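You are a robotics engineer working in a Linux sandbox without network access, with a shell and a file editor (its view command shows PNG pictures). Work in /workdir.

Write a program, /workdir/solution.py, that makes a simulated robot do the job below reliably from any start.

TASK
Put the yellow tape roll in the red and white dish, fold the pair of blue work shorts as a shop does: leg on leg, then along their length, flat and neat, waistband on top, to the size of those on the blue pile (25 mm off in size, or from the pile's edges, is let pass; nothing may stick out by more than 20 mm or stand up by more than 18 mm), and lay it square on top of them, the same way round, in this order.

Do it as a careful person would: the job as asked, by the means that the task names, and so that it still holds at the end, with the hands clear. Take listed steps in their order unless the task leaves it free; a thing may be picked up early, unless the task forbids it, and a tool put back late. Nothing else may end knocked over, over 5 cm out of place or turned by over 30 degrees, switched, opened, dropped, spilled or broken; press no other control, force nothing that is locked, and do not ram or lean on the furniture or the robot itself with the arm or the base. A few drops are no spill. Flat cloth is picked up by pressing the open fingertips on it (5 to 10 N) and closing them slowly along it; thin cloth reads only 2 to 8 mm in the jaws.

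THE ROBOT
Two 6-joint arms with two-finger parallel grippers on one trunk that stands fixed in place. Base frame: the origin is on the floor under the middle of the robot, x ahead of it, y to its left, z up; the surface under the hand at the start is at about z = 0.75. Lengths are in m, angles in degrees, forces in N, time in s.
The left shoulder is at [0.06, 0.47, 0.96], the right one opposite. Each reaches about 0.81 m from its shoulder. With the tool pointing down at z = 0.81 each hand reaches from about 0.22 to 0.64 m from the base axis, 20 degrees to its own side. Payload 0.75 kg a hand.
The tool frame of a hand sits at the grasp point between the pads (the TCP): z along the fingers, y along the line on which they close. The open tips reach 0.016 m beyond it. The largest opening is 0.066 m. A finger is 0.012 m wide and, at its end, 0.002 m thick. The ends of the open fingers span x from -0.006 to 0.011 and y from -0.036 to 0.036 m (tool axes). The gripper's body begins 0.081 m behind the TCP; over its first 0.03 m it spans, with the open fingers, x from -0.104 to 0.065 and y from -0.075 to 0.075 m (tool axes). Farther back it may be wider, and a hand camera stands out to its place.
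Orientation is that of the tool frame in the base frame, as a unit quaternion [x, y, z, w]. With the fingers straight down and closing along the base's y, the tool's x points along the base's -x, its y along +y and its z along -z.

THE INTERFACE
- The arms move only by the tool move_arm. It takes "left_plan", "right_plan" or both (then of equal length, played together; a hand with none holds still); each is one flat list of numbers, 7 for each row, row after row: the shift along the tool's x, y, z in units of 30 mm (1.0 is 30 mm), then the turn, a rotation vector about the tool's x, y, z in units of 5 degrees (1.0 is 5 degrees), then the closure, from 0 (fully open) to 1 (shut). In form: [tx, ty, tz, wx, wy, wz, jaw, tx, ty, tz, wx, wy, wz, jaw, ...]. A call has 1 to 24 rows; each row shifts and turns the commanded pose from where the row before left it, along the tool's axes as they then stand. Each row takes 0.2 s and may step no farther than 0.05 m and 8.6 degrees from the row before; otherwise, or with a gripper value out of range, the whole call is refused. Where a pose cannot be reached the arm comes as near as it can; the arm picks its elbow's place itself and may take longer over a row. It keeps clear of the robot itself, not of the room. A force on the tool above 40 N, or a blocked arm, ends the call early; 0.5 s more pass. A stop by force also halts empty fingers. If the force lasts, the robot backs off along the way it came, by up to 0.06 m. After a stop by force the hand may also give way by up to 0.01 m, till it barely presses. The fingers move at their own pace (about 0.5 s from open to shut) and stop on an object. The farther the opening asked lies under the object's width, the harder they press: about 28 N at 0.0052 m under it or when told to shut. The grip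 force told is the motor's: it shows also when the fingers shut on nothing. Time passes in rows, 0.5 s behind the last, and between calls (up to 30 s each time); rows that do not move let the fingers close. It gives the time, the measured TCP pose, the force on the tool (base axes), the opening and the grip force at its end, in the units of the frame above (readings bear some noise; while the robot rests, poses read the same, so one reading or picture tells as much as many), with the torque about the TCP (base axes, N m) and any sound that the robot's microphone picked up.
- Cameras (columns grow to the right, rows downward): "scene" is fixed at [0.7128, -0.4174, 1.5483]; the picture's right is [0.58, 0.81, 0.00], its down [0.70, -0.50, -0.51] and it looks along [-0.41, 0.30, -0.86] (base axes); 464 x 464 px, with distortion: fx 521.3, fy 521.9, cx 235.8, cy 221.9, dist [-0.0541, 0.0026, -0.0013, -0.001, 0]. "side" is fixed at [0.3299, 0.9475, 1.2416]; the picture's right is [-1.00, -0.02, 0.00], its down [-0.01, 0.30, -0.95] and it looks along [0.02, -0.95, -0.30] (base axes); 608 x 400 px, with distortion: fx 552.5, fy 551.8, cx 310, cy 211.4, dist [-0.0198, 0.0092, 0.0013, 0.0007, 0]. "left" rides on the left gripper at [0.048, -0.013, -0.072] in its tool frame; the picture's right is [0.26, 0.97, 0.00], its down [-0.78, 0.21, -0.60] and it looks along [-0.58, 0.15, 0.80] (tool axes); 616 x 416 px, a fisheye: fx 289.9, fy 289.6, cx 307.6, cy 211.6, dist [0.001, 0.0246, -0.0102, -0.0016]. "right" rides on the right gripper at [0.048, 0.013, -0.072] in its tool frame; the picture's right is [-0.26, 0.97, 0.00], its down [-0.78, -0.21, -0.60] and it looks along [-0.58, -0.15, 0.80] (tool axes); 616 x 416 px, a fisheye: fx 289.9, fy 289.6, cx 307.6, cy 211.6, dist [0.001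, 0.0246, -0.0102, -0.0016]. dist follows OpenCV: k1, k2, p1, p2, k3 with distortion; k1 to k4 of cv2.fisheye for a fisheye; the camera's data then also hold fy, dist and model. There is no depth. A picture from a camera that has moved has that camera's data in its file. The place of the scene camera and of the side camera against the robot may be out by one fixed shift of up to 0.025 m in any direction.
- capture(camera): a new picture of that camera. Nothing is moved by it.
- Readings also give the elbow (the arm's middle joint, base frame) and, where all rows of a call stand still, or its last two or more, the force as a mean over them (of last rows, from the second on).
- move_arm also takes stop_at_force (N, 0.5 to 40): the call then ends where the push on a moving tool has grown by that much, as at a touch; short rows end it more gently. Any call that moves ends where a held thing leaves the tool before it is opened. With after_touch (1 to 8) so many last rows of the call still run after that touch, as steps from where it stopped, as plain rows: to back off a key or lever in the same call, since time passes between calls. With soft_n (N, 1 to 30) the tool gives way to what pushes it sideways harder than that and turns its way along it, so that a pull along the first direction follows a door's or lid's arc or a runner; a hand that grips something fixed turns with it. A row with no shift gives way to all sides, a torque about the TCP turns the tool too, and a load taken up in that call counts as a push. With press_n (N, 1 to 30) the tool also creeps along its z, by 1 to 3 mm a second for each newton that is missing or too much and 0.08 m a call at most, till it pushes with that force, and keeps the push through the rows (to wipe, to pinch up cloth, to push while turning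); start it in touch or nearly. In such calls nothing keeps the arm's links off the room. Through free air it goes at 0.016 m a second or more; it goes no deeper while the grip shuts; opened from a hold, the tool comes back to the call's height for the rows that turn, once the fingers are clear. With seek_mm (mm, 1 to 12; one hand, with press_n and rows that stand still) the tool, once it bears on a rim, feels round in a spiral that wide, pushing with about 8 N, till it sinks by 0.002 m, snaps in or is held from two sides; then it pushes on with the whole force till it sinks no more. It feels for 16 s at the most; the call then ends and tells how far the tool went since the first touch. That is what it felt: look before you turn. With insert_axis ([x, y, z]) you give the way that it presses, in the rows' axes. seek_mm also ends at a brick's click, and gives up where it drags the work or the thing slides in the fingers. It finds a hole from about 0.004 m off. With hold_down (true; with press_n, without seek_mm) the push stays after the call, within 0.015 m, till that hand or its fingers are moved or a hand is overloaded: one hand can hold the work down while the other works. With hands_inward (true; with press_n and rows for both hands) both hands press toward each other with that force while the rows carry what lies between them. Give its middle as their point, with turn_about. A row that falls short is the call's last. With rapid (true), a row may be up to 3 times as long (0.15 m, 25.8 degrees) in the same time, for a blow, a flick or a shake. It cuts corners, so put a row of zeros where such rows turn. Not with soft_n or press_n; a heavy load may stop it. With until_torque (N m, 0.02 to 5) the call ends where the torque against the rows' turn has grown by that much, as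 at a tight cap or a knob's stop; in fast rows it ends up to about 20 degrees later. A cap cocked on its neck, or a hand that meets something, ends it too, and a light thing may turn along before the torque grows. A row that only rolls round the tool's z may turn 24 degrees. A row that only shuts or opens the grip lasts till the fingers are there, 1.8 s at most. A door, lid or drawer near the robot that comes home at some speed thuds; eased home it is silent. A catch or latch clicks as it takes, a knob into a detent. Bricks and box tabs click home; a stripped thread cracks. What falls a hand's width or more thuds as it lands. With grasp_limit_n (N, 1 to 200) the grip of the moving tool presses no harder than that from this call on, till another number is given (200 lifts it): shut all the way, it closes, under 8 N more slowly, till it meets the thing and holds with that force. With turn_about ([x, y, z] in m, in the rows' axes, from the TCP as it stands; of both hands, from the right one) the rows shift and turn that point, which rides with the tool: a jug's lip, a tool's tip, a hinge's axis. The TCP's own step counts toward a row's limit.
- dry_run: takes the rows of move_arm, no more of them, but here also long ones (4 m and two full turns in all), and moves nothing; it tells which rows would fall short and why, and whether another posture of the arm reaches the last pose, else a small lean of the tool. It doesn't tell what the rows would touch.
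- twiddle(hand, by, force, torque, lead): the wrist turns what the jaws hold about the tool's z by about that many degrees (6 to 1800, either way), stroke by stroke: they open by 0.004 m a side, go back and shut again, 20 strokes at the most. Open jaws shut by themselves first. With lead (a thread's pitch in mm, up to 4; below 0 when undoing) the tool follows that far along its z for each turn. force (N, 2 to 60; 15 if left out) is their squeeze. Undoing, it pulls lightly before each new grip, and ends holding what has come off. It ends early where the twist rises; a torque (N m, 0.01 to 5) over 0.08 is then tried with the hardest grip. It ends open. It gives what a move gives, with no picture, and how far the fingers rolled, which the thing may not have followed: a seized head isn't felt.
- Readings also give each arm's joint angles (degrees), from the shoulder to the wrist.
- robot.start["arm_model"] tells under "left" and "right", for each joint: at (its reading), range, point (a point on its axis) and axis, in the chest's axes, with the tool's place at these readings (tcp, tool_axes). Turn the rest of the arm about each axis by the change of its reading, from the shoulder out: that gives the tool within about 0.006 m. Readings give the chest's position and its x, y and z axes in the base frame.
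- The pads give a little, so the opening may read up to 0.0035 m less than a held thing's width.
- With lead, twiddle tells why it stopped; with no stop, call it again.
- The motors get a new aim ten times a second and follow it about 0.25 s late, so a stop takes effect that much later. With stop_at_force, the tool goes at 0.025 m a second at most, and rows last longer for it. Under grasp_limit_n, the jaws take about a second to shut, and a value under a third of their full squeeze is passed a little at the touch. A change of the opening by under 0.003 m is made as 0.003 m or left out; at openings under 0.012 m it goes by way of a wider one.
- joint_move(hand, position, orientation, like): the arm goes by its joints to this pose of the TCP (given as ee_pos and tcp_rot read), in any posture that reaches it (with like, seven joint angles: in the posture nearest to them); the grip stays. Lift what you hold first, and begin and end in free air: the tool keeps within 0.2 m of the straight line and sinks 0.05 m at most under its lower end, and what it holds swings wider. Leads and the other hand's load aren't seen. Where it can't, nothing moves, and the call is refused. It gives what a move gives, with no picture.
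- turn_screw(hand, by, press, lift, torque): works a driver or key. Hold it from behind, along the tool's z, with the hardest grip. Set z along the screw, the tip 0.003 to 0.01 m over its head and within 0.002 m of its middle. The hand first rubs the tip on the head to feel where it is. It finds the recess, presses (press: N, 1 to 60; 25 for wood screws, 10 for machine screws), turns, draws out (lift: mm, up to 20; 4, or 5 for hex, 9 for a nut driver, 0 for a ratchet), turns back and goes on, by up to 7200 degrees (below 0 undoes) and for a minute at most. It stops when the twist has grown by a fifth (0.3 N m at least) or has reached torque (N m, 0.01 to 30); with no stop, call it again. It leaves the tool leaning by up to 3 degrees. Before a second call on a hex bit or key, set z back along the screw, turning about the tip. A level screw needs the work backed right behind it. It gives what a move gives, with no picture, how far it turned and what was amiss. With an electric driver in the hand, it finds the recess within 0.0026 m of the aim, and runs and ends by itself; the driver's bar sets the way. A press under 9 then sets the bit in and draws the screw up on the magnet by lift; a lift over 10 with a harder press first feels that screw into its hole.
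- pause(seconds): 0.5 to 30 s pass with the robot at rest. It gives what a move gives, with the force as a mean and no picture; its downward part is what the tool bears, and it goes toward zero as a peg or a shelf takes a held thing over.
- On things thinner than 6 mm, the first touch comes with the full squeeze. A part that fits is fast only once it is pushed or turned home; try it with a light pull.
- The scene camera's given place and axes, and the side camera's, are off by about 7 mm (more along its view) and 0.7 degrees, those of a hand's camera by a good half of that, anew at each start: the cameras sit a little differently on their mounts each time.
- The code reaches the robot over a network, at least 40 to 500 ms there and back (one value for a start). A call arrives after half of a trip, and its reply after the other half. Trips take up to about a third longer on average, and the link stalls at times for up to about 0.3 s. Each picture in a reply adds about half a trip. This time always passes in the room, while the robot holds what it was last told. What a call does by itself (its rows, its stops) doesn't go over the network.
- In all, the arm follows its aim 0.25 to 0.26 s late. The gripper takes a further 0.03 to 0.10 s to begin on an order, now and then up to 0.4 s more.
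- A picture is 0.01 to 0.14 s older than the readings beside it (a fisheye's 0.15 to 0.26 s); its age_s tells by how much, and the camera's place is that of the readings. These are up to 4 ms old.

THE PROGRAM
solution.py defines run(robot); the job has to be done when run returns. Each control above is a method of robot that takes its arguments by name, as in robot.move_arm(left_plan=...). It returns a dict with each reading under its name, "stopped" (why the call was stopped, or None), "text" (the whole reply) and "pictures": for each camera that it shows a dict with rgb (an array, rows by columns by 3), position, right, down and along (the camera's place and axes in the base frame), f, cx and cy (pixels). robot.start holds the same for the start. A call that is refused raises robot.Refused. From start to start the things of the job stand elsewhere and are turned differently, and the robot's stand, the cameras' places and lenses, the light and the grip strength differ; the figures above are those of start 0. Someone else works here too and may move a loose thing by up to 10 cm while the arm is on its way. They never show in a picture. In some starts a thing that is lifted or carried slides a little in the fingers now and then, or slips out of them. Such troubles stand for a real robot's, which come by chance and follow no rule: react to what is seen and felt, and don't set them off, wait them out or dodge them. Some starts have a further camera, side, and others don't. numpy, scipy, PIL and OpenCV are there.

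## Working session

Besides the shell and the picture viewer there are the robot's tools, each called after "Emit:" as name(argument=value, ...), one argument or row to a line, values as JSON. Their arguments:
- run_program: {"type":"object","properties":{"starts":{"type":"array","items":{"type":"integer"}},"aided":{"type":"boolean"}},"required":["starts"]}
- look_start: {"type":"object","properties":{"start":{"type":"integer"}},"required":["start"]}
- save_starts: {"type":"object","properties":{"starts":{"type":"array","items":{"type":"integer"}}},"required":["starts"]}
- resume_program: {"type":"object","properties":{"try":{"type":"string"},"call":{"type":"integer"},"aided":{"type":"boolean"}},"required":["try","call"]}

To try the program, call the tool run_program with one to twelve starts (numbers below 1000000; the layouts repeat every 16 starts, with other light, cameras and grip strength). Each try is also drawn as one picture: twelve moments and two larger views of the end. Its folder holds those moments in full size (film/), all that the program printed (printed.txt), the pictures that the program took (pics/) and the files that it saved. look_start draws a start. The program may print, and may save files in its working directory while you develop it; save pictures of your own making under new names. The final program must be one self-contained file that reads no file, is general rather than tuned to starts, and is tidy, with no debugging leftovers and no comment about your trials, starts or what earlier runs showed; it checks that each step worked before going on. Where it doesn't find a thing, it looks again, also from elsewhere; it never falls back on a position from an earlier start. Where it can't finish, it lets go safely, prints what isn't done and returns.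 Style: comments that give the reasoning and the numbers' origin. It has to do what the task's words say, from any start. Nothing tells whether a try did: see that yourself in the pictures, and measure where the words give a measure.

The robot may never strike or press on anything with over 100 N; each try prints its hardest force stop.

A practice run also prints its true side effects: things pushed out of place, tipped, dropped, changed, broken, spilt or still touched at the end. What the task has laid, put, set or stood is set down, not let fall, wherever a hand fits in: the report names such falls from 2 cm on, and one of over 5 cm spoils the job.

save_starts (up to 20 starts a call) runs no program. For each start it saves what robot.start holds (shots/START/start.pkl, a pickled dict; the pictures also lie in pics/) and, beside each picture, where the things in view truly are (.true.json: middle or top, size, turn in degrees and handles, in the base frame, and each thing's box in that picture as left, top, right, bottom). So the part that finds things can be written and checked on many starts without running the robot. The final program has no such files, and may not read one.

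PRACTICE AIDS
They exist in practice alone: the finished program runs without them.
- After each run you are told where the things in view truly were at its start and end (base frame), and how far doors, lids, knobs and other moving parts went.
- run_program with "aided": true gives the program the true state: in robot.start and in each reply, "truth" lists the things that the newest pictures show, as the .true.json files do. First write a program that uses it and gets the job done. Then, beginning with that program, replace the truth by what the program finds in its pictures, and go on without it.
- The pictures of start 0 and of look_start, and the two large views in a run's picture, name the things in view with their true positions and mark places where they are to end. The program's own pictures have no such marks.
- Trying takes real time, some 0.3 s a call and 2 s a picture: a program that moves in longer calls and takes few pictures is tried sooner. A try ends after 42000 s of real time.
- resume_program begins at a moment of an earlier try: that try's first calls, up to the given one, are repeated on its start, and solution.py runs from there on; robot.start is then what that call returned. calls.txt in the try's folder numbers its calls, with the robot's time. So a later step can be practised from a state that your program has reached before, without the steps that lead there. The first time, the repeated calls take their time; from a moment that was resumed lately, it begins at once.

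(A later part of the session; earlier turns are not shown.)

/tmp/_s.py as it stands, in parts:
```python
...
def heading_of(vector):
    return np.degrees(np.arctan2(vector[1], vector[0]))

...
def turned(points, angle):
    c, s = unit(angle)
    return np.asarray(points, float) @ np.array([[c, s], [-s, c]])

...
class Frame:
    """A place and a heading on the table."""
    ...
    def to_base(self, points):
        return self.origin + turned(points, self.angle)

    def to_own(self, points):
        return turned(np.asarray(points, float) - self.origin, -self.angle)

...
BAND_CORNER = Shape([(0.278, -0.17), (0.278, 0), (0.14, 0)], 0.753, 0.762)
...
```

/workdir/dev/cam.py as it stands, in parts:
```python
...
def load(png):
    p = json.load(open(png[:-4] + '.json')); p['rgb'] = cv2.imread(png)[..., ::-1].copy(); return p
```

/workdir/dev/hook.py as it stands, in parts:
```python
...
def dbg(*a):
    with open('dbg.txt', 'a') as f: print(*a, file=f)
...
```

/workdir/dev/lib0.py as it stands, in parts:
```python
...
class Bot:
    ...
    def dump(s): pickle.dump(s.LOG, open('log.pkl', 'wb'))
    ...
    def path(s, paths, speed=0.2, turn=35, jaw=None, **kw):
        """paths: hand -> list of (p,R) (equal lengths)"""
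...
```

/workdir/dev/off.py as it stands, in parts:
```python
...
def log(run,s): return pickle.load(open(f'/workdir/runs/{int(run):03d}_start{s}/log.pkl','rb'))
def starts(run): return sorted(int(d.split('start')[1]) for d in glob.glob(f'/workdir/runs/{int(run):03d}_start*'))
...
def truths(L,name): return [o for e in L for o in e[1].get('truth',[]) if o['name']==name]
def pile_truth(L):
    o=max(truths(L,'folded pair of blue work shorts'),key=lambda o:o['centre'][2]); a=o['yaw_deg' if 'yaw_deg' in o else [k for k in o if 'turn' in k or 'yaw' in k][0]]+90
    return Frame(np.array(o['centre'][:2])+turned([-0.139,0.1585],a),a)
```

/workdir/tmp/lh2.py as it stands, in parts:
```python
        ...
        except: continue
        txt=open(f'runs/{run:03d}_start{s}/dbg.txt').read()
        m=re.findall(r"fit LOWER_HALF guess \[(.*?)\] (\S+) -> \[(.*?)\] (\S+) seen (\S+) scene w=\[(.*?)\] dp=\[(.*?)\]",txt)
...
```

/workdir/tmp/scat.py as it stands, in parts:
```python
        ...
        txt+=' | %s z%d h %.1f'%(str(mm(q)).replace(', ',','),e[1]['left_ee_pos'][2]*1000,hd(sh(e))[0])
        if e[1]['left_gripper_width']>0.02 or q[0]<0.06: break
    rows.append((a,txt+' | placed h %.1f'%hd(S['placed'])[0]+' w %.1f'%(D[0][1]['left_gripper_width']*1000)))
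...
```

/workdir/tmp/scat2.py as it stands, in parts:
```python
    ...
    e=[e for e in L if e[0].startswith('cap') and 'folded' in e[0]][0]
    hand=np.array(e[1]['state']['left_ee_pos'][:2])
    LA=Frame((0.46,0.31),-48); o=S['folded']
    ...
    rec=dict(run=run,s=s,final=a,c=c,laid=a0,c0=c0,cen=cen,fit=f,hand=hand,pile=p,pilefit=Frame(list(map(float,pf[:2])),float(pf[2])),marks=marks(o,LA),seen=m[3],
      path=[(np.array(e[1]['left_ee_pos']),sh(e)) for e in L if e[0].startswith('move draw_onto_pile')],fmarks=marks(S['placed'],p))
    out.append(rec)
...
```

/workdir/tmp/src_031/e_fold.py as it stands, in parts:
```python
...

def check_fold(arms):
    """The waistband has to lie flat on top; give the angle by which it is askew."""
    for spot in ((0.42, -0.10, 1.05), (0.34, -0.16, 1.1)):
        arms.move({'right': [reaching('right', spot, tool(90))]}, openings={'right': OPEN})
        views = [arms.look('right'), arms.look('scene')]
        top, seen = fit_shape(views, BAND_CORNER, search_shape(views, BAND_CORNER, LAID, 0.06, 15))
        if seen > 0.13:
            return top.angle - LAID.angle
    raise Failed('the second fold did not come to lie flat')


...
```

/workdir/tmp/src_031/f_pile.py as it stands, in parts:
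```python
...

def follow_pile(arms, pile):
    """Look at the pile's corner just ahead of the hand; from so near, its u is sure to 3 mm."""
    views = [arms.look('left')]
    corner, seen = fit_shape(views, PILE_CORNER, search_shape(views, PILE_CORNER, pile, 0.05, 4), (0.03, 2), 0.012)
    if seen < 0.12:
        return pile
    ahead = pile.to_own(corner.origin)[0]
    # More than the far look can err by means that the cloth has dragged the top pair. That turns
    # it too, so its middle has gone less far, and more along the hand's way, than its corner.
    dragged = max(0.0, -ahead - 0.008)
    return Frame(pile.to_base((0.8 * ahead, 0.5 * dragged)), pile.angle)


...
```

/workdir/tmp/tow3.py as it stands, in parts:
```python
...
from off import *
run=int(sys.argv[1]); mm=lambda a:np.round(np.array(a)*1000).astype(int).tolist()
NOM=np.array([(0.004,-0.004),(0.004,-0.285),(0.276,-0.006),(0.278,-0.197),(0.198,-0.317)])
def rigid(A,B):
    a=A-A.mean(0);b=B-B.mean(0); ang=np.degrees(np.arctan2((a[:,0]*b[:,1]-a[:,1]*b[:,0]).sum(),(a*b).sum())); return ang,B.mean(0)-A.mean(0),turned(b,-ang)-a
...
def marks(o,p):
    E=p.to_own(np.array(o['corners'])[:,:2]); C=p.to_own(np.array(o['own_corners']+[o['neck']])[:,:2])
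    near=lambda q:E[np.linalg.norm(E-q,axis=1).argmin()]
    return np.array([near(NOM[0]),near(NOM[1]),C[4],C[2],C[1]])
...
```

```bash
cd /workdir; cat src/b_vision.py
```

```text
# ---------------------------------------------------------------- pictures

# A hull round one finger in the tool's axes, with y counted outward from its pad.
FINGER = np.array([(-0.006, 0, TIP), (0.011, 0, TIP), (-0.006, 0.003, TIP), (0.011, 0.003, TIP),
                   (0.022, 0, -0.05), (-0.028, 0, -0.055), (-0.028, 0.025, -0.05),
                   (0.022, 0.028, -0.035), (0.03, 0.032, -0.075), (-0.028, 0, -0.081)])


class View:
    """One picture. The camera truly stands turned about `pivot` and shifted from where it is told.

    `error` holds that turn (a rotation vector in the base's axes) and the shift, `doubt` the
    standard deviation of each of the six numbers.
    """

    def __init__(self, camera, picture, error, doubt, hand_pose=None, opening=OPEN):
        self.camera = camera
        self.told = np.array(picture['position'], float)
        self.axes = np.array([picture['right'], picture['down'], picture['along']], float)
        self.lens = np.array([[picture['f'], 0, picture['cx']],
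                              [0, picture.get('fy', picture['f']), picture['cy']], [0, 0, 1]], float)
        self.fisheye = picture.get('model') == 'fisheye'
        self.distortion = np.array(picture.get('dist', np.zeros(5)), float)
        self.pivot = self.told if hand_pose is None else hand_pose[0]
        self.error = np.array(error, float)
        self.doubt = np.array(doubt, float)
        self.rgb = cv2.GaussianBlur(np.asarray(picture['rgb'], np.float32), (0, 0), 0.8)
        self.clear = np.ones(self.rgb.shape[:2], np.uint8)
        if hand_pose is not None:
            self.hide_fingers(hand_pose, opening)
        red, green, blue = np.moveaxis(self.rgb, 2, 0)
        # Ratios don't change with the light: the cloth has about +0.15, the wood -0.15 to -0.35
        # and the grey robot about 0. Only the tape has far more green than its red and blue.
        self.blueness = (blue - red) / (blue + red + 12)
        self.yellowness = (2 * green - red - blue) / (red + 10)
        self.cloth = (self.blueness > 0.06) & (blue - red > 7) & (green > red) & (green < 1.05 * blue)

    def hide_fingers(self, hand_pose, opening):
        position, axes = hand_pose
        hidden = np.zeros_like(self.clear)
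        share = np.linspace(0, 1, 9)[:, None, None, None]   # the fisheye bends the hull's edges
        for side in (-1, 1):
            hull = (FINGER + [0, opening / 2, 0]) * [1, side, 1]
            points = (hull[:, None] * share + hull[None] * (1 - share)).reshape(-1, 3)
            pixels = self.pixels(position + points @ axes.T - self.told)
            cv2.fillConvexPoly(hidden, cv2.convexHull(pixels.astype(np.int32)), 1)
        rows, columns = np.indices(hidden.shape)
        in_circle = np.hypot(columns - self.lens[0, 2], rows - self.lens[1, 2]) < 1.03 * self.lens[0, 0]
        self.clear = ((cv2.dilate(hidden, np.ones((17, 17), np.uint8)) == 0) & in_circle).astype(np.uint8)

    def pixels(self, directions):
        """Where directions, in the base's axes as they are told, fall in the picture."""
        x, y, z = np.moveaxis(directions @ self.axes.T, -1, 0)
        k = self.distortion
        if self.fisheye:
            radius = np.hypot(x, y) + 1e-12
            angle = np.minimum(np.arctan2(radius, z), 1.5)
            scale = angle * np.polyval([k[3], k[2], k[1], k[0], 1], angle ** 2) / radius
            x, y = x * scale, y * scale
        else:
            x, y = x / np.maximum(z, 1e-3), y / np.maximum(z, 1e-3)
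            r2 = np.minimum(x * x + y * y, 2)
            scale = np.polyval([k[4], k[1], k[0], 1], r2)
            x, y = (x * scale + 2 * k[2] * x * y + k[3] * (r2 + 2 * x * x),
                    y * scale + k[2] * (r2 + 2 * y * y) + 2 * k[3] * x * y)
        return np.stack([x, y], -1) * np.diag(self.lens)[:2] + self.lens[:2, 2]

    def directions(self, pixels):
        undistort = cv2.fisheye.undistortPoints if self.fisheye else cv2.undistortPoints
        flat = undistort(np.asarray(pixels, float).reshape(-1, 1, 2), self.lens, self.distortion).reshape(-1, 2)
        rays = np.c_[flat, np.ones(len(flat))] @ self.axes
        return rays / np.linalg.norm(rays, axis=1)[:, None]

    def place(self, error):
        turn = rotation(error[:3])
        return self.pivot + turn @ (self.told - self.pivot) + error[3:], turn

    def on_plane(self, directions, height, error):
        centre, turn = self.place(error)
        rays = directions @ turn.T
        return centre[:2] + rays[:, :2] * ((height - centre[2]) / np.minimum(rays[:, 2], -0.05))[:, None]

    def sample(self, image, pixels):
        """Values of an image at pixels (any shape of at least two axes); 0 outside the picture."""
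        pixels = np.asarray(pixels, np.float32)
        grid = pixels if pixels.ndim == 3 else pixels[:, None]
        values = cv2.remap(image.astype(np.float32), grid[..., 0], grid[..., 1], cv2.INTER_LINEAR)
        return values if pixels.ndim == 3 else values[:, 0]

    def plane_pixels(self, xs, ys, height):
        """Where a grid on a level plane (rows along x, columns along y) falls in the picture."""
        centre, turn = self.place(self.error)
        x, y = np.meshgrid(xs, ys, indexing='ij')
        return self.pixels((np.stack([x, y, np.full_like(x, height)], -1) - centre) @ turn)

    def edges(self):
        """Directions to where cloth borders on wood, and to points just inside those."""
        mask = cv2.morphologyEx(self.cloth.astype(np.uint8), cv2.MORPH_OPEN, np.ones((3, 3), np.uint8))
        contours, _ = cv2.findContours(mask, cv2.RETR_LIST, cv2.CHAIN_APPROX_NONE)
        border = [contour[::3, 0] for contour in contours if len(contour) > 60]
        if not border:
            return np.zeros((0, 3)), np.zeros((0, 3))
        border = np.concatenate(border).astype(np.float32)
        soft = cv2.GaussianBlur(mask.astype(np.float32), (0, 0), 2.5)
        out = -np.c_[self.sample(cv2.Sobel(soft, -1, 1, 0), border), self.sample(cv2.Sobel(soft, -1, 0, 1), border)]
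        out /= np.linalg.norm(out, axis=1)[:, None] + 1e-6
        # Wood is warmer and brighter in red than the cloth, even in its shadow; the arms are darker.
        red_out, red_in = (self.sample(self.rgb[..., 0], border + step * out) for step in (6, -3))
        wood = (self.sample(self.blueness, border + 6 * out) < -0.07) & (red_out > np.maximum(60, 1.05 * red_in))
        seen = np.minimum(self.sample(self.clear, border), self.sample(self.clear, border + 7 * out)) > 0.99
        edge = self.directions(border + 0.5 * out)
        # Rays flatter than 20 degrees are too coarse, and they reach the room beyond the table.
        keep = wood & seen & (edge[:, 2] < -0.34)
        return edge[keep], self.directions(border - 2 * out)[keep]


def mount_error(view, hand_pose, opening):
    """How far a hand's camera sits from its told place, in the tool's axes; None if that isn't clear.

    It is up to 8 mm off, and the two fingertips are marks at known places that show it.
    """
    position, axes = hand_pose
    rows, columns = np.indices(view.clear.shape)
    pixels, light = np.stack([columns, rows], -1), view.rgb.max(2)
    corners, found = [], []
    for side in (-1, 1):
        # The fingertip's corner on the camera's side, and a point farther up the finger.
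        corners.append(position + axes @ [0.008, side * (opening / 2 + 0.001), TIP] - view.told)
        tip, shank = view.pixels(corners[-1] + np.array([(0, 0, 0), (-0.005, side * 0.0125, -0.03)]) @ axes.T)
        near = np.linalg.norm(pixels - tip, axis=2) < 32
        finger = np.percentile(light[np.linalg.norm(pixels - shank, axis=2) < 20], 70)
        dark = near & (light < finger + 0.35 * (np.percentile(light[near], 75) - finger))
        count, labels, sizes, _ = cv2.connectedComponentsWithStats(dark.astype(np.uint8))
        if count < 2:
            return None
        points = pixels[labels == 1 + sizes[1:, cv2.CC_STAT_AREA].argmax()]
        ahead = points @ (tip - shank) / np.linalg.norm(tip - shank)
        found.append(points[ahead > ahead.max() - 1.5].mean(0))
    fit = least_squares(lambda shift: np.ravel(view.pixels(corners - axes @ shift) - found), np.zeros(3), x_scale=0.001)
    return fit.x if np.abs(fit.fun).max() < 2.5 and np.abs(fit.x).max() < 0.012 else None


class Border:
    """The cloth's edge points of one view, for fitting a shape to them."""

    def __init__(self, view, shape):
        self.view = view
        self.rays, inside = view.edges()
        bottom, top = shape.heights
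        points = view.on_plane(self.rays, bottom, view.error)
        # A step in the picture is drawn out along the line of sight; undoing that gives the normal.
        sight = points - view.place(view.error)[0][:2]
        distance = np.linalg.norm(sight, axis=1)[:, None] + 1e-9
        step = points - view.on_plane(inside, bottom, view.error)
        step -= sight / distance * ((step * sight / distance).sum(1) * (1 - self.rays[:, 2] ** 2))[:, None]
        self.normals = step / (np.linalg.norm(step, axis=1)[:, None] + 1e-9)
        # Against the table a near side shows its foot and a far side its top.
        self.heights = np.where((self.normals * sight).sum(1) < 0, bottom, top)
        # Cloth lies within some 2 mm of its outline, and a pixel covers more from far and flat.
        self.noise = 0.002 + 0.003 * (view.told[2] - TABLE) / self.rays[:, 2] ** 2

    def points(self, error=None):
        return self.view.on_plane(self.rays, self.heights, self.view.error if error is None else error)


def search_shape(views, shape, guess, reach, swing):
    """The frame within `reach` and `swing` of the guess at which most edge points lie on the shape."""
    borders = [Border(view, shape) for view in views]
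    points = np.concatenate([border.points() for border in borders])
    normals = np.concatenate([border.normals for border in borders])
    middle = shape.corners.mean(0)
    size = np.linalg.norm(shape.corners - middle, axis=1).max()
    centre = guess.to_base(middle)
    near = np.flatnonzero(np.linalg.norm(points - centre, axis=1) < size + 1.5 * reach)
    near = near[::max(1, len(near) // 120)]
    step = reach / 5
    best_score, best = 0.0, guess
    if not len(near):
        return best
    shifts = step * np.stack(np.meshgrid(range(-5, 6), range(-5, 6)), -1).reshape(-1, 2)
    for angle in guess.angle + np.linspace(-swing, swing, 9):
        own = turned(points[near] - centre - shifts[:, None], -angle) + middle
        _, distance = shape.nearest(own.reshape(-1, 2), np.tile(turned(normals[near], -angle), (len(shifts), 1)))
        scores = np.maximum(0, 1 - distance.reshape(len(shifts), -1) / (1.5 * step)).sum(1)
        if scores.max() > best_score:
            best_score = scores.max()
            best = Frame(centre + shifts[scores.argmax()] - turned(middle, angle), angle)
    return best


def fit_shape(views, shape, guess, slack=(0.05, 20.0), first=0.03):
    """Fit the shape's frame and each view's error to the edge points; give the frame and the length seen.

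    A known flat shape fixes a camera's tilt and its place against the shape, and two cameras a
    known way apart fix the heading too. `slack` is how far the frame may be from the guess, and
    `first` how far off the outline a point may be and still count at the beginning.
    """
    borders = [Border(view, shape) for view in views]
    prior = np.concatenate([guess.origin, [guess.angle]] + [view.error for view in views])
    doubt = np.concatenate([[slack[0], slack[0], slack[1]]] + [view.doubt for view in views])
    x = prior.copy()

    def own_points(x, i):
        return Frame(x, x[2]).to_own(borders[i].points(x[3 + 6 * i:9 + 6 * i]))

    for scale in np.geomspace(first, 0.004, 16):
        matrix, vector = np.eye(len(x)), (prior - x) / doubt
        for i, border in enumerate(borders):
            points = own_points(x, i)
            side, distance = shape.nearest(points, turned(border.normals, -x[2]))
            normals = shape.normals[side]
            miss = ((points - shape.corners[side]) * normals).sum(1)
            # Neighbouring points err together, so four of them count as one.
            weight = 0.25 / border.noise ** 2 / (1 + (distance / np.maximum(scale, border.noise)) ** 2) ** 3
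            slopes = np.zeros((len(points), len(x)))
            for j in [0, 1, 2, *range(3 + 6 * i, 9 + 6 * i)]:
                nudged = x.copy()
                nudged[j] += 1e-3 * doubt[j]
                slopes[:, j] = ((own_points(nudged, i) - points) * normals).sum(1) / 1e-3
            matrix += slopes.T @ (slopes * weight[:, None])
            vector -= slopes.T @ (weight * miss)
        x += np.linalg.solve(matrix, vector) * doubt
    left_in_doubt = np.sqrt(np.diag(np.linalg.inv(matrix))) * doubt
    matched = []
    for i, (view, border) in enumerate(zip(views, borders)):
        view.error, view.doubt = x[3 + 6 * i:9 + 6 * i], left_in_doubt[3 + 6 * i:9 + 6 * i]
        points = own_points(x, i)
        matched.append(points[shape.nearest(points, turned(border.normals, -x[2]))[1] < 0.012])
    return Frame(x, x[2]), shape.coverage(np.concatenate(matched))


def find_circle(view, height, steps, near, reach, hidden=False):
    """The middle of a round thing within `reach` of `near`, or None.

    Each step is an image, two radii and the least by which the image is higher at the first radius
    than at the second. All have to hold on most of the 24 spokes that are in sight.
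    """
    cell, margin = 0.002, 40
    span = np.arange(-int(reach / cell) - margin, int(reach / cell) + margin + 1) * cell
    pixels = view.plane_pixels(near[0] + span, near[1] + span, height)
    seen = view.sample(np.where(hidden, 0, view.clear), pixels) > 0.99

    def on_spokes(array, radius):
        starts = [np.round(radius * unit(angle) / cell).astype(int) + margin for angle in range(0, 360, 15)]
        size = len(span) - 2 * margin
        return np.array([array[row:row + size, column:column + size] for row, column in starts])

    valid, agreeing, score = True, True, 0
    for image, high, low, least in steps:
        flat = cv2.GaussianBlur(view.sample(image, pixels), (0, 0), 0.8)
        contrast = (on_spokes(flat, high) - on_spokes(flat, low)) / least
        valid = valid & on_spokes(seen, high) & on_spokes(seen, low)
        agreeing = agreeing & (contrast > 1)
        score = score + np.clip(contrast, -1, 8)
    count, agreeing = valid.sum(0), (agreeing & valid).sum(0)
    score = (score * valid).sum(0) / np.sqrt(np.maximum(count, 1)) * (agreeing >= np.maximum(7, 0.6 * count))
    if score.max() <= 0:
        return None
    row, column = np.unravel_index(score.argmax(), score.shape)
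    return np.array([near[0] + span[row + margin], near[1] + span[column + margin]])


def find_tape(view, near, reach):
    """A yellow ring, less yellow both inside and outside."""
    inner, outer = TAPE_RADII
    steps = [(view.yellowness, inner + 0.004, inner - 0.004, 0.04), (view.yellowness, outer - 0.004, outer + 0.005, 0.04)]
    return find_circle(view, TABLE + TAPE_HEIGHT + 0.003, steps, near, reach)


def find_dish(view, near, reach):
    """A disc that is whiter than the wood round it, inside a thin red rim. The roll may hide part of it."""
    red, green, _ = np.moveaxis(view.rgb, 2, 0)
    redness = (red - green) / (red + green + 12)
    white = np.where(view.cloth | (view.rgb.sum(2) < 200), -0.3, view.blueness)
    steps = [(white, DISH_RADIUS - 0.011, DISH_RADIUS + 0.005, 0.03), (redness, DISH_RADIUS, DISH_RADIUS - 0.008, 0.012)]
    roll = cv2.dilate((view.yellowness > 0.15).astype(np.uint8), np.ones((7, 7), np.uint8)) > 0
    return find_circle(view, DISH_RIM, steps, near, reach, roll)
```

```bash
cd /workdir; cat > tmp/gr.py <<'E'
import sys,re; sys.path.insert(0,'dev'); sys.path.insert(0,'tmp')
from off import *
mm=lambda a:np.round(np.array(a)*1000).astype(int).tolist()
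fr=lambda o:Frame(np.array(o['centre'][:2])+turned([-0.139,0.1585],o['yaw']+90),o['yaw']+90)
for run in map(int,sys.argv[1:]):
  for s in starts(run):
    L=log(run,s); P=[o for o in truths(L,'folded pair of blue work shorts') if o['centre'][2]>0.77]; p=fr(P[0])
    txt=open(f'runs/{run:03d}_start{s}/dbg.txt').read()
    m=re.findall(r"fit BAND_CORNER guess .*? -> \[ *([\d.]+) +([\d.]+) *\] (-?[\d.]+) seen",txt)
    def sh(tag):
        for e in L[::-1]:
            if e[0].startswith('cap') and tag in e[0]:
                o=[o for o in e[1].get('truth',[]) if o['name'].startswith('pair')]
                if o: return o[0],e[1]['state']
    try:
        o,st=sh('check_fold'); tcp=np.array(st['left_ee_pos'][:2]); LA=Frame(tcp,-48)
        d0=np.array(o['neck'][:2])-tcp
        vis=''
        if m:
            top=Frame(list(map(float,m[-1][:2])),float(m[-1][2])); dv=top.to_base((0.278,0))-tcp
            vis='vis |%d| %.1f skew %.1f grip %s'%(1000*np.linalg.norm(dv),heading_of(dv)+48,top.angle+48,mm(top.to_own(tcp)))
        o1,st1=sh('follow_pile'); d1=np.array(o1['neck'][:2])-st1['left_ee_pos'][:2]
        rel=[e for e in L if e[0].startswith('move draw_onto_pile') and e[1]['left_gripper_width']>0.02][0][1]['left_ee_pos']
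        o2,_=sh('placed'); o3,_=sh('')
        E=p.to_own(np.array(o3['corners'])[:,:2]); c=E[np.linalg.norm(E,axis=1).argmin()]
        print(run,s,'L%d'%(s%16),'w %.1f'%(1000*st['left_gripper_width']),'true |%d| %.1f'%(1000*np.linalg.norm(d0),heading_of(d0)+48),vis,'| follow |%d|'%(1000*np.linalg.norm(d1)),'neck-tcp',mm(p.to_own(o2['neck'][:2])-p.to_own(rel[:2])),mm(p.to_own(o3['neck'][:2])-p.to_own(rel[:2])),'corner-tcp',mm(c-p.to_own(rel[:2])))
    except Exception as e: print(run,s,'x',repr(e)[:50])
E
python3 tmp/gr.py 29 30 31
```

```text
29 79 L15 w 7.2 true |257| 4.2  | follow |254| neck-tcp [264, 21] [264, 21] corner-tcp [-8, 31]
29 80 L0 w 6.4 true |247| 11.8  | follow |253| neck-tcp [254, 22] [254, 21] corner-tcp [-13, 36]
29 82 L2 w 6.3 true |249| 8.3  | follow |250| neck-tcp [250, 35] [248, 31] corner-tcp [-23, 37]
29 83 L3 w 5.6 true |247| 9.9  | follow |248| neck-tcp [253, 39] [251, 41] corner-tcp [-13, 30]
29 84 L4 w 6.3 true |239| 14.4  | follow |241| neck-tcp [241, 45] [242, 44] corner-tcp [-20, 28]
29 87 L7 w 6.1 true |250| 7.5  | follow |251| neck-tcp [251, 29] [252, 28] corner-tcp [-12, 45]
29 90 L10 w 6.7 true |253| 9.2  | follow |252| neck-tcp [253, 37] [250, 37] corner-tcp [-16, 45]
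29 91 L11 w 6.3 true |238| 12.2  | follow |245| neck-tcp [247, 37] [247, 36] corner-tcp [-22, 30]
29 92 L12 w 6.1 true |248| 10.7  | follow |252| neck-tcp [253, 37] [252, 36] corner-tcp [-12, 44]
29 93 L13 w 6.2 true |247| 6.5  | follow |250| neck-tcp [252, 16] [251, 14] corner-tcp [-15, 47]
29 94 L14 w 6.1 true |219| 18.0  | follow |221| neck-tcp [218, 52] [219, 51] corner-tcp [-14, 39]
29 97 L1 w 6.1 true |248| 3.5  | follow |248| neck-tcp [253, 10] [253, 9] corner-tcp [-25, 34]
30 85 L5 w 6.1 true |229| 14.8  | follow |236| neck-tcp [239, 39] [240, 38] corner-tcp [-22, 21]
30 95 L15 w 6.2 true |244| 9.6  | follow |248| neck-tcp [252, 25] [250, 22] corner-tcp [-14, 33]
30 96 L0 w 6.5 true |233| 16.5  | follow |238| neck-tcp [234, 61] [235, 59] corner-tcp [-22, 25]
30 99 L3 w 9.2 true |255| 4.6  | follow |262| neck-tcp [269, 3] [269, 2] corner-tcp [-7, 30]
30 100 L4 w 7.2 true |234| 13.8  | follow |239| neck-tcp [234, 64] [234, 62] corner-tcp [-27, 20]
30 103 L7 w 6.0 true |248| 10.6  | follow |252| neck-tcp [252, 30] [252, 31] corner-tcp [-15, 41]
30 108 L12 w 7.3 true |230| 14.7  | follow |234| neck-tcp [235, 45] [233, 43] corner-tcp [-25, 31]
30 109 L13 w 6.2 true |254| 5.4  | follow |256| neck-tcp [255, 28] [254, 30] corner-tcp [-24, 42]
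30 110 L14 w 4.2 true |246| 13.5  | follow |251| neck-tcp [253, 29] [250, 23] corner-tcp [4, 38]
30 111 L15 w 6.0 true |242| 10.2  | follow |244| neck-tcp [249, 21] [246, 20] corner-tcp [-22, 15]
30 115 L3 w 6.4 true |246| 10.0  | follow |250| neck-tcp [254, 32] [249, 35] corner-tcp [-17, 29]
30 124 L12 w 5.9 true |246| 10.5  | follow |250| neck-tcp [252, 20] [252, 18] corner-tcp [-12, 33]
31 86 L6 w 6.3 true |229| 5.3 vis |228| 8.4 skew 3.8 grip [50, -18] | follow |234| neck-tcp [238, 11] [238, 8] corner-tcp [-20, 31]
31 88 L8 w 5.6 true |246| 6.0 vis |248| 7.7 skew 3.1 grip [31, -20] | follow |249| neck-tcp [254, 4] [254, 2] corner-tcp [-22, 26]
31 89 L9 w 6.3 true |252| 8.4 vis |250| 7.2 skew 2.5 grip [28, -21] | follow |253| neck-tcp [254, 27] [254, 26] corner-tcp [-14, 49]
31 98 L2 w 5.9 true |250| 8.5 vis |247| 9.9 skew 2.1 grip [33, -33] | follow |250| neck-tcp [252, 21] [253, 20] corner-tcp [-30, 31]
31 101 L5 w 9.6 true |250| 9.3 vis |251| 7.8 skew 0.8 grip [28, -31] | follow |253| neck-tcp [260, 15] [260, 15] corner-tcp [-8, 21]
31 112 L0 w 6.5 true |251| 10.2 vis |252| 9.1 skew 3.5 grip [27, -25] | follow |255| neck-tcp [256, 20] [256, 17] corner-tcp [-16, 26]
31 113 L1 w 6.3 true |246| 6.0 vis |253| 7.3 skew 0.6 grip [26, -30] | follow |248| neck-tcp [252, 19] [252, 19] corner-tcp [-23, 28]
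31 116 L4 w 6.2 true |234| 15.9 vis |234| 13.6 skew 9.1 grip [44, -18] | follow |239| neck-tcp [240, 23] [240, 21] corner-tcp [-19, 31]
31 119 L7 w 7.0 true |240| 8.9 vis |242| 8.7 skew 3.3 grip [37, -23] | follow |240| neck-tcp [242, 7] [242, 5] corner-tcp [-29, 37]
31 126 L14 w 2.3 true |233| 10.9 vis |246| 16.1 skew 5.8 grip [36, -44] | follow |234| neck-tcp [236, 11] [236, 11] corner-tcp [3, 14]
31 127 L15 w 6.2 true |248| 9.5 vis |253| 7.2 skew 7.4 grip [24, 1] | follow |250| neck-tcp [255, 9] [254, 6] corner-tcp [-17, 32]
31 131 L3 w 8.7 true |264| 1.8 vis |262| -1.8 skew -7.8 grip [16, -27] | follow |260| neck-tcp [272, 19] [273, 18] corner-tcp [0, 17]
```

```bash
cd /workdir; cat > tmp/box.py <<'E'
import sys,re; sys.path.insert(0,'dev'); sys.path.insert(0,'tmp')
from off import *
import tow3x
E
sed -e 's/^run=int(sys.argv\[1\]); //' tmp/tow3.py > tmp/tow3x.py
cat > tmp/box.py <<'E'
import sys,re,pickle; sys.path.insert(0,'dev'); sys.path.insert(0,'tmp')
from off import *
from tow3x import NOM,rigid,marks,fr,mm
rows=[]
for run in map(int,sys.argv[1:]):
  for s in starts(run):
    L=log(run,s); P=[o for o in truths(L,'folded pair of blue work shorts') if o['centre'][2]>0.77]; p=fr(P[0])
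    txt=open(f'runs/{run:03d}_start{s}/dbg.txt').read()
    m=re.findall(r"fit BAND_CORNER guess .*? -> \[ *([\d.]+) +([\d.]+) *\] (-?[\d.]+) seen",txt)
    def sh(tag):
        for e in L[::-1]:
            if e[0].startswith('cap') and tag in e[0]:
                o=[o for o in e[1].get('truth',[]) if o['name'].startswith('pair')]
                if o: return o[0],e[1]['state']
    try:
        o,st=sh('check_fold'); tcp=np.array(st['left_ee_pos'][:2])
        d0=np.array(o['neck'][:2])-tcp
        rel=p.to_own([e for e in L if e[0].startswith('move draw_onto_pile') and e[1]['left_gripper_width']>0.02][0][1]['left_ee_pos'][:2])
        o3,_=sh(''); a,c,_=rigid(NOM,marks(o3,p))
        pts=p.to_own(np.array(o3['corners']+o3['own_corners']+[o3['neck']])[:,:2])-rel
        q=turned(pts,-a); box=np.r_[q.min(0),q.max(0)]
        best=min(np.arange(-10,10.1,0.5),key=lambda t:np.prod(np.ptp(turned(q,t),axis=0)))
        rows.append(dict(run=run,s=s,pts=pts,a=a,rel=rel,d=np.linalg.norm(d0),b=heading_of(d0)+48,w=st['left_gripper_width'],top=Frame(list(map(float,m[-1][:2])),float(m[-1][2])).to_own(tcp) if m else None,skew=float(m[-1][2])+48 if m else None))
        print(run,s,'d %d b %.0f w %.1f'%(1000*rows[-1]['d'],rows[-1]['b'],1000*rows[-1]['w']),'a %.1f'%a,'box',mm(box),'size',mm(box[2:]-box[:2]),'mid',mm((box[2:]+box[:2])/2),'minarea turn',best,[k for k in o3 if k not in('corners','own_corners','neck','name','centre','top_z','box')] if len(rows)==1 else '',o3.get('size'),o3.get('yaw'))
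    except Exception as e: print(run,s,'x',repr(e)[:50])
pickle.dump(rows,open('tmp/box.pkl','wb'))
E
python3 tmp/box.py 29 30 31
```

```text
29 79 d 257 b 4 w 7.2 a -2.4 box [-19, -273, 265, 32] size [284, 305] mid [123, -120] minarea turn 0.0 ['lies_open'] None None
29 80 d 247 b 12 w 6.4 a -1.1 box [-27, -283, 254, 36] size [281, 319] mid [113, -124] minarea turn 2.5  None None
29 82 d 249 b 8 w 6.3 a -0.4 box [-32, -272, 257, 37] size [289, 309] mid [112, -117] minarea turn 0.5  None None
29 83 d 247 b 10 w 5.6 a 0.5 box [-24, -287, 269, 38] size [293, 326] mid [123, -124] minarea turn 2.0  None None
29 84 d 239 b 14 w 6.3 a 3.2 box [-30, -294, 263, 37] size [293, 331] mid [117, -128] minarea turn 2.0  None None
29 87 d 250 b 8 w 6.1 a -1.1 box [-22, -282, 252, 45] size [273, 327] mid [115, -119] minarea turn 2.0  None None
29 90 d 253 b 9 w 6.7 a -0.8 box [-26, -254, 251, 44] size [277, 298] mid [113, -105] minarea turn 1.0  None None
29 91 d 238 b 12 w 6.3 a 1.1 box [-35, -283, 252, 31] size [286, 314] mid [108, -126] minarea turn 0.0  None None
29 92 d 248 b 11 w 6.1 a 1.7 box [-21, -280, 253, 44] size [274, 325] mid [116, -118] minarea turn 1.5  None None
29 93 d 247 b 6 w 6.2 a -2.3 box [-28, -272, 254, 46] size [282, 318] mid [113, -113] minarea turn 2.0  None None
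29 94 d 219 b 18 w 6.1 a 4.4 box [-45, -305, 227, 40] size [272, 345] mid [91, -133] minarea turn 7.0  None None
29 97 d 248 b 4 w 6.1 a -1.7 box [-31, -267, 254, 34] size [285, 301] mid [111, -117] minarea turn 1.5  None None
30 85 d 229 b 15 w 6.1 a 3.4 box [-34, -291, 245, 30] size [279, 321] mid [106, -130] minarea turn 2.5  None None
30 95 d 244 b 10 w 6.2 a 0.3 box [-33, -285, 252, 33] size [285, 318] mid [109, -126] minarea turn 3.5  None None
30 96 d 233 b 16 w 6.5 a 6.1 box [-42, -299, 244, 36] size [286, 335] mid [101, -131] minarea turn 4.5  None None
30 99 d 255 b 5 w 9.2 a -4.8 box [-10, -274, 268, 29] size [277, 303] mid [129, -122] minarea turn 0.0  None None
30 100 d 234 b 14 w 7.2 a 8.8 box [-32, -298, 247, 28] size [279, 326] mid [108, -135] minarea turn 1.5  None None
30 103 d 248 b 11 w 6.0 a -1.8 box [-22, -275, 253, 41] size [276, 316] mid [116, -117] minarea turn 1.0  None None
30 108 d 230 b 15 w 7.3 a 2.4 box [-30, -294, 243, 37] size [274, 331] mid [106, -128] minarea turn 1.0  None None
30 109 d 254 b 5 w 6.2 a -1.6 box [-35, -253, 262, 46] size [297, 299] mid [114, -104] minarea turn 2.0  None None
30 110 d 246 b 13 w 4.2 a -0.8 box [-24, -294, 252, 38] size [276, 332] mid [114, -128] minarea turn 5.0  None None
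30 111 d 242 b 10 w 6.0 a -0.0 box [-43, -308, 258, 25] size [300, 333] mid [107, -142] minarea turn -2.0  None None
30 115 d 246 b 10 w 6.4 a -0.1 box [-30, -289, 267, 36] size [296, 324] mid [118, -126] minarea turn 2.5  None None
30 124 d 246 b 11 w 5.9 a -1.3 box [-19, -288, 253, 33] size [272, 321] mid [117, -128] minarea turn 1.0  None None
31 86 d 229 b 5 w 6.3 a -1.6 box [-36, -287, 240, 30] size [276, 317] mid [102, -129] minarea turn 3.0  None None
31 88 d 246 b 6 w 5.6 a -2.0 box [-27, -292, 258, 25] size [285, 317] mid [115, -134] minarea turn 1.0  None None
31 89 d 252 b 8 w 6.3 a -4.9 box [-29, -259, 260, 48] size [289, 306] mid [116, -105] minarea turn 0.0  None None
31 98 d 250 b 9 w 5.9 a -1.8 box [-31, -254, 253, 30] size [283, 284] mid [111, -112] minarea turn 0.0  None None
31 101 d 250 b 9 w 9.6 a 0.0 box [-15, -306, 260, 21] size [275, 327] mid [123, -142] minarea turn 1.5  None None
31 112 d 251 b 10 w 6.5 a -1.4 box [-21, -284, 257, 26] size [278, 310] mid [118, -129] minarea turn 0.5  None None
31 113 d 246 b 6 w 6.3 a 0.3 box [-33, -281, 252, 28] size [284, 309] mid [110, -126] minarea turn 2.0  None None
31 116 d 234 b 16 w 6.2 a -0.8 box [-44, -293, 247, 30] size [290, 324] mid [102, -132] minarea turn 4.5  None None
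31 119 d 240 b 9 w 7.0 a -3.6 box [-41, -270, 243, 35] size [283, 306] mid [101, -118] minarea turn 2.0  None None
31 126 d 233 b 11 w 2.3 a 0.1 box [-20, -308, 254, 14] size [274, 322] mid [117, -147] minarea turn 4.5  None None
31 127 d 248 b 9 w 6.2 a -5.1 box [-29, -277, 269, 37] size [298, 314] mid [120, -120] minarea turn 2.0  None None
31 131 d 264 b 2 w 8.7 a -1.7 box [-11, -277, 272, 26] size [283, 304] mid [130, -126] minarea turn 2.5  None None
```

```bash
cd /workdir; cat > tmp/box2.py <<'E'
import sys,pickle,itertools; sys.path.insert(0,'dev')
from off import *
R=[r for r in pickle.load(open('tmp/box.pkl','rb')) if r['w']>0.005]
rng=np.random.default_rng(0); N=300
na,nu,nv,nd=rng.normal(0,1.7,N),rng.normal(0,.0035,N),rng.normal(0,.005,N),rng.normal(0,.003,N)
def boxes(a,ks):
    out=[]
    for r in R:
        q=turned(r['pts'],-r['a']); B=[]
        for t in a+na:
            p=turned(q,t); B.append(np.r_[p.min(0),p.max(0)])
        out.append(B)
    return np.array(out)
D=np.array([r['d'] for r in R])[:,None]+nd; W=np.array([r['w'] for r in R])[:,None]
ideal=np.array([0,-.317,.278,0])
for a in (-1.9,0,1,2,3):
    B=boxes(a,0)
    for k in (0,0.4,0.7):
        best=None
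        for u0 in np.arange(.016,.034,.002):
            for v0 in np.arange(-.046,-.026,.002):
                u=u0-k*(D-.246)+nu; v=v0+nv+0*D
                dev=B+np.stack([u,v,u,v],-1)-ideal
                m=np.abs(dev).max(2); c=((m>.02).mean()+(m>.025).mean())
                if best is None or c<best[0]: best=(c,u0,v0,(m>.02).mean(),(m>.025).mean(),(np.abs(dev)>.02).mean((0,1)),dev.mean((0,1)))
        print('a',a,'k',k,'u0 %.3f v0 %.3f  P>20 %.2f P>25 %.2f'%best[1:5],np.round(best[5]*100),np.round(best[6]*1000))
E
python3 tmp/box2.py; cat tmp/sp.py
```

```text
a -1.9 k 0 u0 0.032 v0 -0.032  P>20 0.37 P>25 0.18 [13. 20. 11.  3.] [-5. -2.  7.  2.]
a -1.9 k 0.4 u0 0.032 v0 -0.032  P>20 0.31 P>25 0.14 [ 8. 20.  5.  3.] [-5. -2.  7.  2.]
a -1.9 k 0.7 u0 0.032 v0 -0.032  P>20 0.29 P>25 0.14 [ 7. 20.  4.  3.] [-5. -2.  8.  2.]
a 0 k 0 u0 0.026 v0 -0.034  P>20 0.32 P>25 0.16 [ 9. 21.  8.  3.] [-4.  1.  3.  2.]
a 0 k 0.4 u0 0.026 v0 -0.034  P>20 0.27 P>25 0.14 [ 5. 21.  3.  3.] [-3.  1.  3.  2.]
a 0 k 0.7 u0 0.026 v0 -0.034  P>20 0.27 P>25 0.14 [ 5. 21.  3.  3.] [-3.  1.  4.  2.]
a 1 k 0 u0 0.022 v0 -0.038  P>20 0.30 P>25 0.16 [ 8. 22.  6.  4.] [-5. -1.  1.  0.]
a 1 k 0.4 u0 0.022 v0 -0.036  P>20 0.27 P>25 0.14 [ 5. 21.  3.  5.] [-4.  1.  1.  2.]
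a 1 k 0.7 u0 0.022 v0 -0.036  P>20 0.27 P>25 0.14 [ 4. 21.  2.  5.] [-4.  1.  2.  2.]
a 2 k 0 u0 0.020 v0 -0.040  P>20 0.30 P>25 0.16 [ 6. 22.  6.  5.] [-4.  0.  1.  1.]
a 2 k 0.4 u0 0.020 v0 -0.040  P>20 0.27 P>25 0.15 [ 3. 22.  3.  5.] [-4.  0.  1.  1.]
a 2 k 0.7 u0 0.020 v0 -0.040  P>20 0.27 P>25 0.15 [ 3. 22.  2.  5.] [-3.  0.  2.  1.]
a 3 k 0 u0 0.018 v0 -0.042  P>20 0.31 P>25 0.16 [ 4. 23.  7.  7.] [-4.  1.  1.  3.]
a 3 k 0.4 u0 0.018 v0 -0.042  P>20 0.28 P>25 0.15 [ 2. 23.  3.  7.] [-4.  1.  1.  3.]
a 3 k 0.7 u0 0.016 v0 -0.042  P>20 0.28 P>25 0.15 [ 5. 23.  2.  7.] [-6.  1. -0.  3.]
import numpy as np
exec(''.join(open('src/'+f).read() for f in ('a_base.py','b_vision.py','c_arms.py','d_tape.py','e_fold.py','f_pile.py')))
P=[(0.358,0.531,-88),(0.389,0.516,-90),(0.372,0.513,-86),(0.395,0.512,-87),(0.386,0.521,-89),(0.364,0.53,-84),(0.373,0.54,-89),(0.353,0.547,-89),(0.421,0.521,-91),(0.49,0.539,-89),(0.463,0.52,-90),(0.454,0.536,-94),(0.376,0.515,-90),(0.385,0.527,-88),(0.49,0.53,-84),(0.442,0.519,-85)]
for k,(x,y,a) in enumerate(P):
    pile=Frame(np.array([x,y])+turned([-0.139,0.1585],a+90),a+90)
    pl=pile.to_own(np.array([p[0][:2] for p in tow_plan(LAID.to_base(TOW_GRIP),pile,float(__import__("sys").argv[1]))]))
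    d=pl[7]-pl[6]; d/=np.linalg.norm(d); c=np.array([0.267,-0.196])-pl[6]
    e=pl[-1]-pl[6]; e/=np.linalg.norm(e); kn=pl[17]-pl[6]
    print(k,len(pl),'legs %.0f %.0f %.0f'%(heading_of(pl[1]-pl[0]),heading_of(d),heading_of(pl[-1]-pl[-2])),'lat %.0f'%(-1000*(d[0]*c[1]-d[1]*c[0])),'knee %.0f'%(1000*(e[0]*kn[1]-e[1]*kn[0])))
```

```bash
cd /workdir; grep -n "^TOW_GRIP\|TOW_GRIP =" tmp/src_0*/f_pile.py tmp/src_0*/e_fold.py | cut -c1-120; ls tmp | grep src_; python3 tmp/tow3.py 29 | cut -c1-75,130-; python3 tmp/tow3.py 30 | cut -c1-80; python3 tmp/sp.py 3
```

```text
tmp/src_027/f_pile.py:6:TOW_GRIP = np.array([0.021, FOLD_GRIPS['left'][1]])   # the jaws hold the first 21 mm upright
tmp/src_029/f_pile.py:6:TOW_GRIP = np.array([0.022, -0.044])   # the left hand's place in that frame; the jaws hold the 
tmp/src_030/f_pile.py:6:TOW_GRIP = np.array([0.024, -0.042])   # the left hand's place in that frame; the jaws hold the 
tmp/src_031/f_pile.py:6:TOW_GRIP = np.array([0.024, -0.042])   # the left hand's place in that frame; the jaws hold the 
src_016
src_017
src_019
src_021
src_027
src_029
src_030
src_031
79 pile 0.442 0.519  5 angle -2.4 (-0.6) centre [-14, 5] [-12, 1] tcp [3, -[0, 0, 0, 16, 16, 16, 16]
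80 pile 0.358 0.531  2 angle -1.1 (-1.5) centre [-5, -6] [-4, -6] tcp [21, 
82 pile 0.372 0.513  4 angle -0.4 (1.0) centre [-2, -2] [4, -4] tcp [26, -4
83 pile 0.395 0.512  3 angle 0.5 (-0.0) centre [-10, 9] [-8, 8] tcp [10, -3, 0, 0, 11, 11, 11, 11]
84 pile 0.386 0.521  1 angle 3.2 (2.9) centre [-8, 1] [-6, 1] tcp [14, -41], 0, 0, 4, 4, 4, 4]
87 pile 0.353 0.547  1 angle -1.1 (-1.2) centre [-10, -1] [-9, -1] tcp [16,d [0, 0, 0, 6, 6, 6, 6]
90 pile 0.463 0.520  0 angle -0.8 (-0.9) centre [-3, 7] [1, 6] tcp [20, -45
91 pile 0.454 0.536 -4 angle 1.1 (1.3) centre [-7, -5] [-3, -5] tcp [21, -4
92 pile 0.376 0.515  0 angle 1.7 (1.7) centre [-21, 20] [-20, 20] tcp [-2,  [0, 0, 0, 29, 29, 29, 29]
93 pile 0.385 0.527  2 angle -2.3 (-2.5) centre [-7, 3] [-4, 4] tcp [22, -4
94 pile 0.490 0.530  6 angle 4.4 (4.5) centre [-8, 19] [-5, 19] tcp [22, -3ved 
97 pile 0.389 0.516  0 angle -1.7 (-1.1) centre [-7, -6] [-5, -7] tcp [21, ed [0, 0, 0, 3, 3, 3, 3]
85 pile 0.364 0.530  6 angle 3.4 (2.2) centre [-7, 5] [-4, 6] tcp [18, -35] res 
95 pile 0.442 0.519  5 angle 0.3 (-0.1) centre [-1, -3] [1, -3] tcp [24, -39] re
96 pile 0.358 0.531  2 angle 6.1 (7.0) centre [-1, 12] [2, 11] tcp [21, -39] res
99 pile 0.395 0.512  3 angle -4.8 (-4.8) centre [8, -13] [8, -13] tcp [28, -37] 
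100 pile 0.386 0.521  1 angle 8.8 (8.5) centre [6, 14] [7, 15] tcp [22, -37] res
103 pile 0.353 0.547  1 angle -1.8 (-2.1) centre [-6, 1] [-5, 0] tcp [22, -40] r
108 pile 0.376 0.515  0 angle 2.4 (2.0) centre [-8, 3] [-5, 4] tcp [24, -37] res
109 pile 0.385 0.527  2 angle -1.6 (-1.9) centre [-1, 9] [1, 9] tcp [26, -43] re
110 pile 0.490 0.530  6 angle -0.8 (0.0) centre [2, 2] [3, 2] tcp [21, -34] res 
111 pile 0.442 0.519  5 angle -0.0 (-0.5) centre [-9, -15] [-7, -15] tcp [25, -3
115 pile 0.395 0.512  3 angle -0.1 (-1.2) centre [-3, -1] [1, -2] tcp [23, -36] 
124 pile 0.376 0.515  0 angle -1.3 (-1.3) centre [-3, -6] [-2, -6] tcp [24, -39]
0 21 legs 66 152 121 lat 15 knee 29
1 21 legs 59 151 126 lat 14 knee 24
2 21 legs 59 151 127 lat 14 knee 23
3 21 legs 54 150 129 lat 13 knee 20
4 21 legs 59 151 126 lat 14 knee 24
5 21 legs 61 151 126 lat 14 knee 24
6 21 legs 65 152 123 lat 14 knee 28
7 21 legs 70 152 119 lat 15 knee 32
8 21 legs 53 150 129 lat 13 knee 20
9 21 legs 43 147 141 lat 11 knee 6
10 21 legs 45 148 138 lat 11 knee 10
11 21 legs 52 150 131 lat 13 knee 18
12 21 legs 62 151 123 lat 14 knee 27
13 21 legs 59 151 126 lat 14 knee 24
14 21 legs 38 145 147 lat 9 knee -2
15 21 legs 45 148 139 lat 11 knee 8
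```

```bash
cd /workdir; cat > tmp/box2.py <<'E'
import sys,pickle,itertools; sys.path.insert(0,'dev')
from off import *
R=[r for r in pickle.load(open('tmp/box.pkl','rb')) if r['w']>0.005 and (r['run'],r['s']) not in ((29,79),(29,83),(29,92),(31,101),(29,87))]
for r in R: r['e']=r['rel']-((0.022,-0.044) if r['run']==29 else (0.024,-0.042))
rng=np.random.default_rng(0); N=200
na,nd=rng.normal(0,1.7,N),rng.normal(0,.003,N)
def boxes(a):
    out=[]
    for r in R:
        q=turned(r['pts'],-r['a']); B=[]
        for t in a+na:
            p=turned(q,t)+r['e']; B.append(np.r_[p.min(0),p.max(0)])
        out.append(B)
    return np.array(out)
D=np.array([r['d'] for r in R])[:,None]+nd; W=np.array([r['w'] for r in R])[:,None]; Bq=np.array([r['b'] for r in R])[:,None]+rng.normal(0,1.7,N)
ideal=np.array([0,-.317,.278,0])
for a in (-1.9,0,1,2):
    B=boxes(a)
    for k,kb in ((0,0),(0.6,0),(0.6,0.001),(0.6,0.002)):
        best=None
        for u0 in np.arange(.016,.034,.002):
            for v0 in np.arange(-.046,-.026,.002):
                u=u0-k*(D-.246); v=v0+kb*(Bq-9)
                dev=B+np.stack([u,v,u,v],-1)-ideal
                m=np.abs(dev).max(2); c=((m>.02).mean()+(m>.025).mean())+(m>.015).mean()*.3
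                if best is None or c<best[0]: best=(c,u0,v0,(m>.02).mean(),(m>.025).mean(),(np.abs(dev)>.02).mean((0,1)),dev.mean((0,1)),dev.std((0,1)),[(r['run'],r['s']) for r,x in zip(R,m) if (x>.02).mean()>.5])
        print('a',a,'k',k,kb,'u0 %.3f v0 %.3f  P>20 %.2f P>25 %.2f'%best[1:5],np.round(best[5]*100),np.round(best[6]*1000),np.round(best[7]*1000),best[8])
E
python3 tmp/box2.py
```

```text
a -1.9 k 0 0 u0 0.030 v0 -0.038  P>20 0.31 P>25 0.11 [20. 13. 10.  0.] [-9. -5.  3. -3.] [12. 12. 10.  6.] [(29, 94), (30, 96), (30, 99), (30, 111), (31, 116), (31, 131)]
a -1.9 k 0.6 0 u0 0.032 v0 -0.034  P>20 0.19 P>25 0.05 [ 7. 10.  3.  0.] [-6. -1.  6.  1.] [10. 12.  6.  6.] [(29, 90), (30, 99), (30, 109), (30, 111)]
a -1.9 k 0.6 0.001 u0 0.032 v0 -0.038  P>20 0.19 P>25 0.05 [7. 7. 3. 4.] [-6. -4.  6. -2.] [10. 11.  6.  8.] [(30, 99), (30, 111), (31, 131)]
a -1.9 k 0.6 0.002 u0 0.032 v0 -0.036  P>20 0.23 P>25 0.10 [7. 8. 3. 8.] [-6. -1.  6.  1.] [10. 11.  6. 12.] [(29, 90), (29, 94), (30, 99), (30, 111), (31, 131)]
a 0 k 0 0 u0 0.030 v0 -0.040  P>20 0.24 P>25 0.08 [ 9. 13. 12.  0.] [-2. -2.  5. -2.] [11. 13. 11.  7.] [(29, 90), (29, 94), (30, 99), (30, 109), (30, 111), (31, 131)]
a 0 k 0.6 0 u0 0.028 v0 -0.038  P>20 0.16 P>25 0.05 [ 3. 12.  2.  0.] [-2. -0.  5. -0.] [ 9. 13.  7.  7.] [(29, 90), (30, 109), (30, 111), (31, 98)]
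a 0 k 0.6 0.001 u0 0.028 v0 -0.040  P>20 0.15 P>25 0.05 [3. 9. 2. 3.] [-2. -1.  5. -1.] [ 9. 11.  7.  9.] [(29, 90), (30, 109), (30, 111)]
a 0 k 0.6 0.002 u0 0.028 v0 -0.040  P>20 0.23 P>25 0.09 [ 3.  9.  2. 11.] [-2. -0.  5. -1.] [ 9. 11.  7. 13.] [(29, 90), (29, 94), (30, 111), (31, 131)]
a 1 k 0 0 u0 0.026 v0 -0.042  P>20 0.23 P>25 0.08 [ 6. 14.  8.  1.] [-2. -1.  3. -2.] [10. 13. 11.  8.] [(29, 90), (29, 94), (30, 99), (30, 109), (30, 111), (31, 131)]
a 1 k 0.6 0 u0 0.024 v0 -0.040  P>20 0.16 P>25 0.06 [ 3. 13.  1.  1.] [-3.  1.  3.  0.] [ 8. 13.  7.  8.] [(29, 90), (30, 109), (30, 111), (31, 98)]
a 1 k 0.6 0.001 u0 0.024 v0 -0.042  P>20 0.16 P>25 0.06 [ 3. 10.  1.  3.] [-3. -1.  3. -1.] [ 8. 11.  7. 10.] [(29, 90), (30, 109), (30, 111)]
a 1 k 0.6 0.002 u0 0.024 v0 -0.042  P>20 0.25 P>25 0.10 [ 3. 10.  1. 14.] [-3.  0.  3. -0.] [ 8. 11.  7. 13.] [(29, 90), (29, 94), (29, 97), (30, 111), (31, 98), (31, 131)]
a 2 k 0 0 u0 0.022 v0 -0.044  P>20 0.23 P>25 0.09 [ 5. 14.  6.  1.] [-4. -1.  1. -1.] [ 9. 13. 11.  9.] [(29, 90), (29, 94), (30, 99), (30, 109), (30, 111), (31, 98)]
a 2 k 0.6 0 u0 0.022 v0 -0.044  P>20 0.17 P>25 0.07 [ 1. 14.  1.  1.] [-3. -1.  3. -1.] [ 7. 13.  7.  9.] [(29, 90), (30, 109), (30, 111), (31, 98)]
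a 2 k 0.6 0.001 u0 0.022 v0 -0.044  P>20 0.18 P>25 0.06 [ 1. 11.  1.  5.] [-3. -0.  3.  0.] [ 7. 12.  7. 11.] [(29, 90), (29, 94), (30, 109), (30, 111), (31, 98)]
a 2 k 0.6 0.002 u0 0.022 v0 -0.044  P>20 0.27 P>25 0.12 [ 1. 10.  1. 16.] [-3.  1.  3.  1.] [ 7. 12.  7. 14.] [(29, 90), (29, 94), (29, 97), (30, 111), (31, 98)]
```

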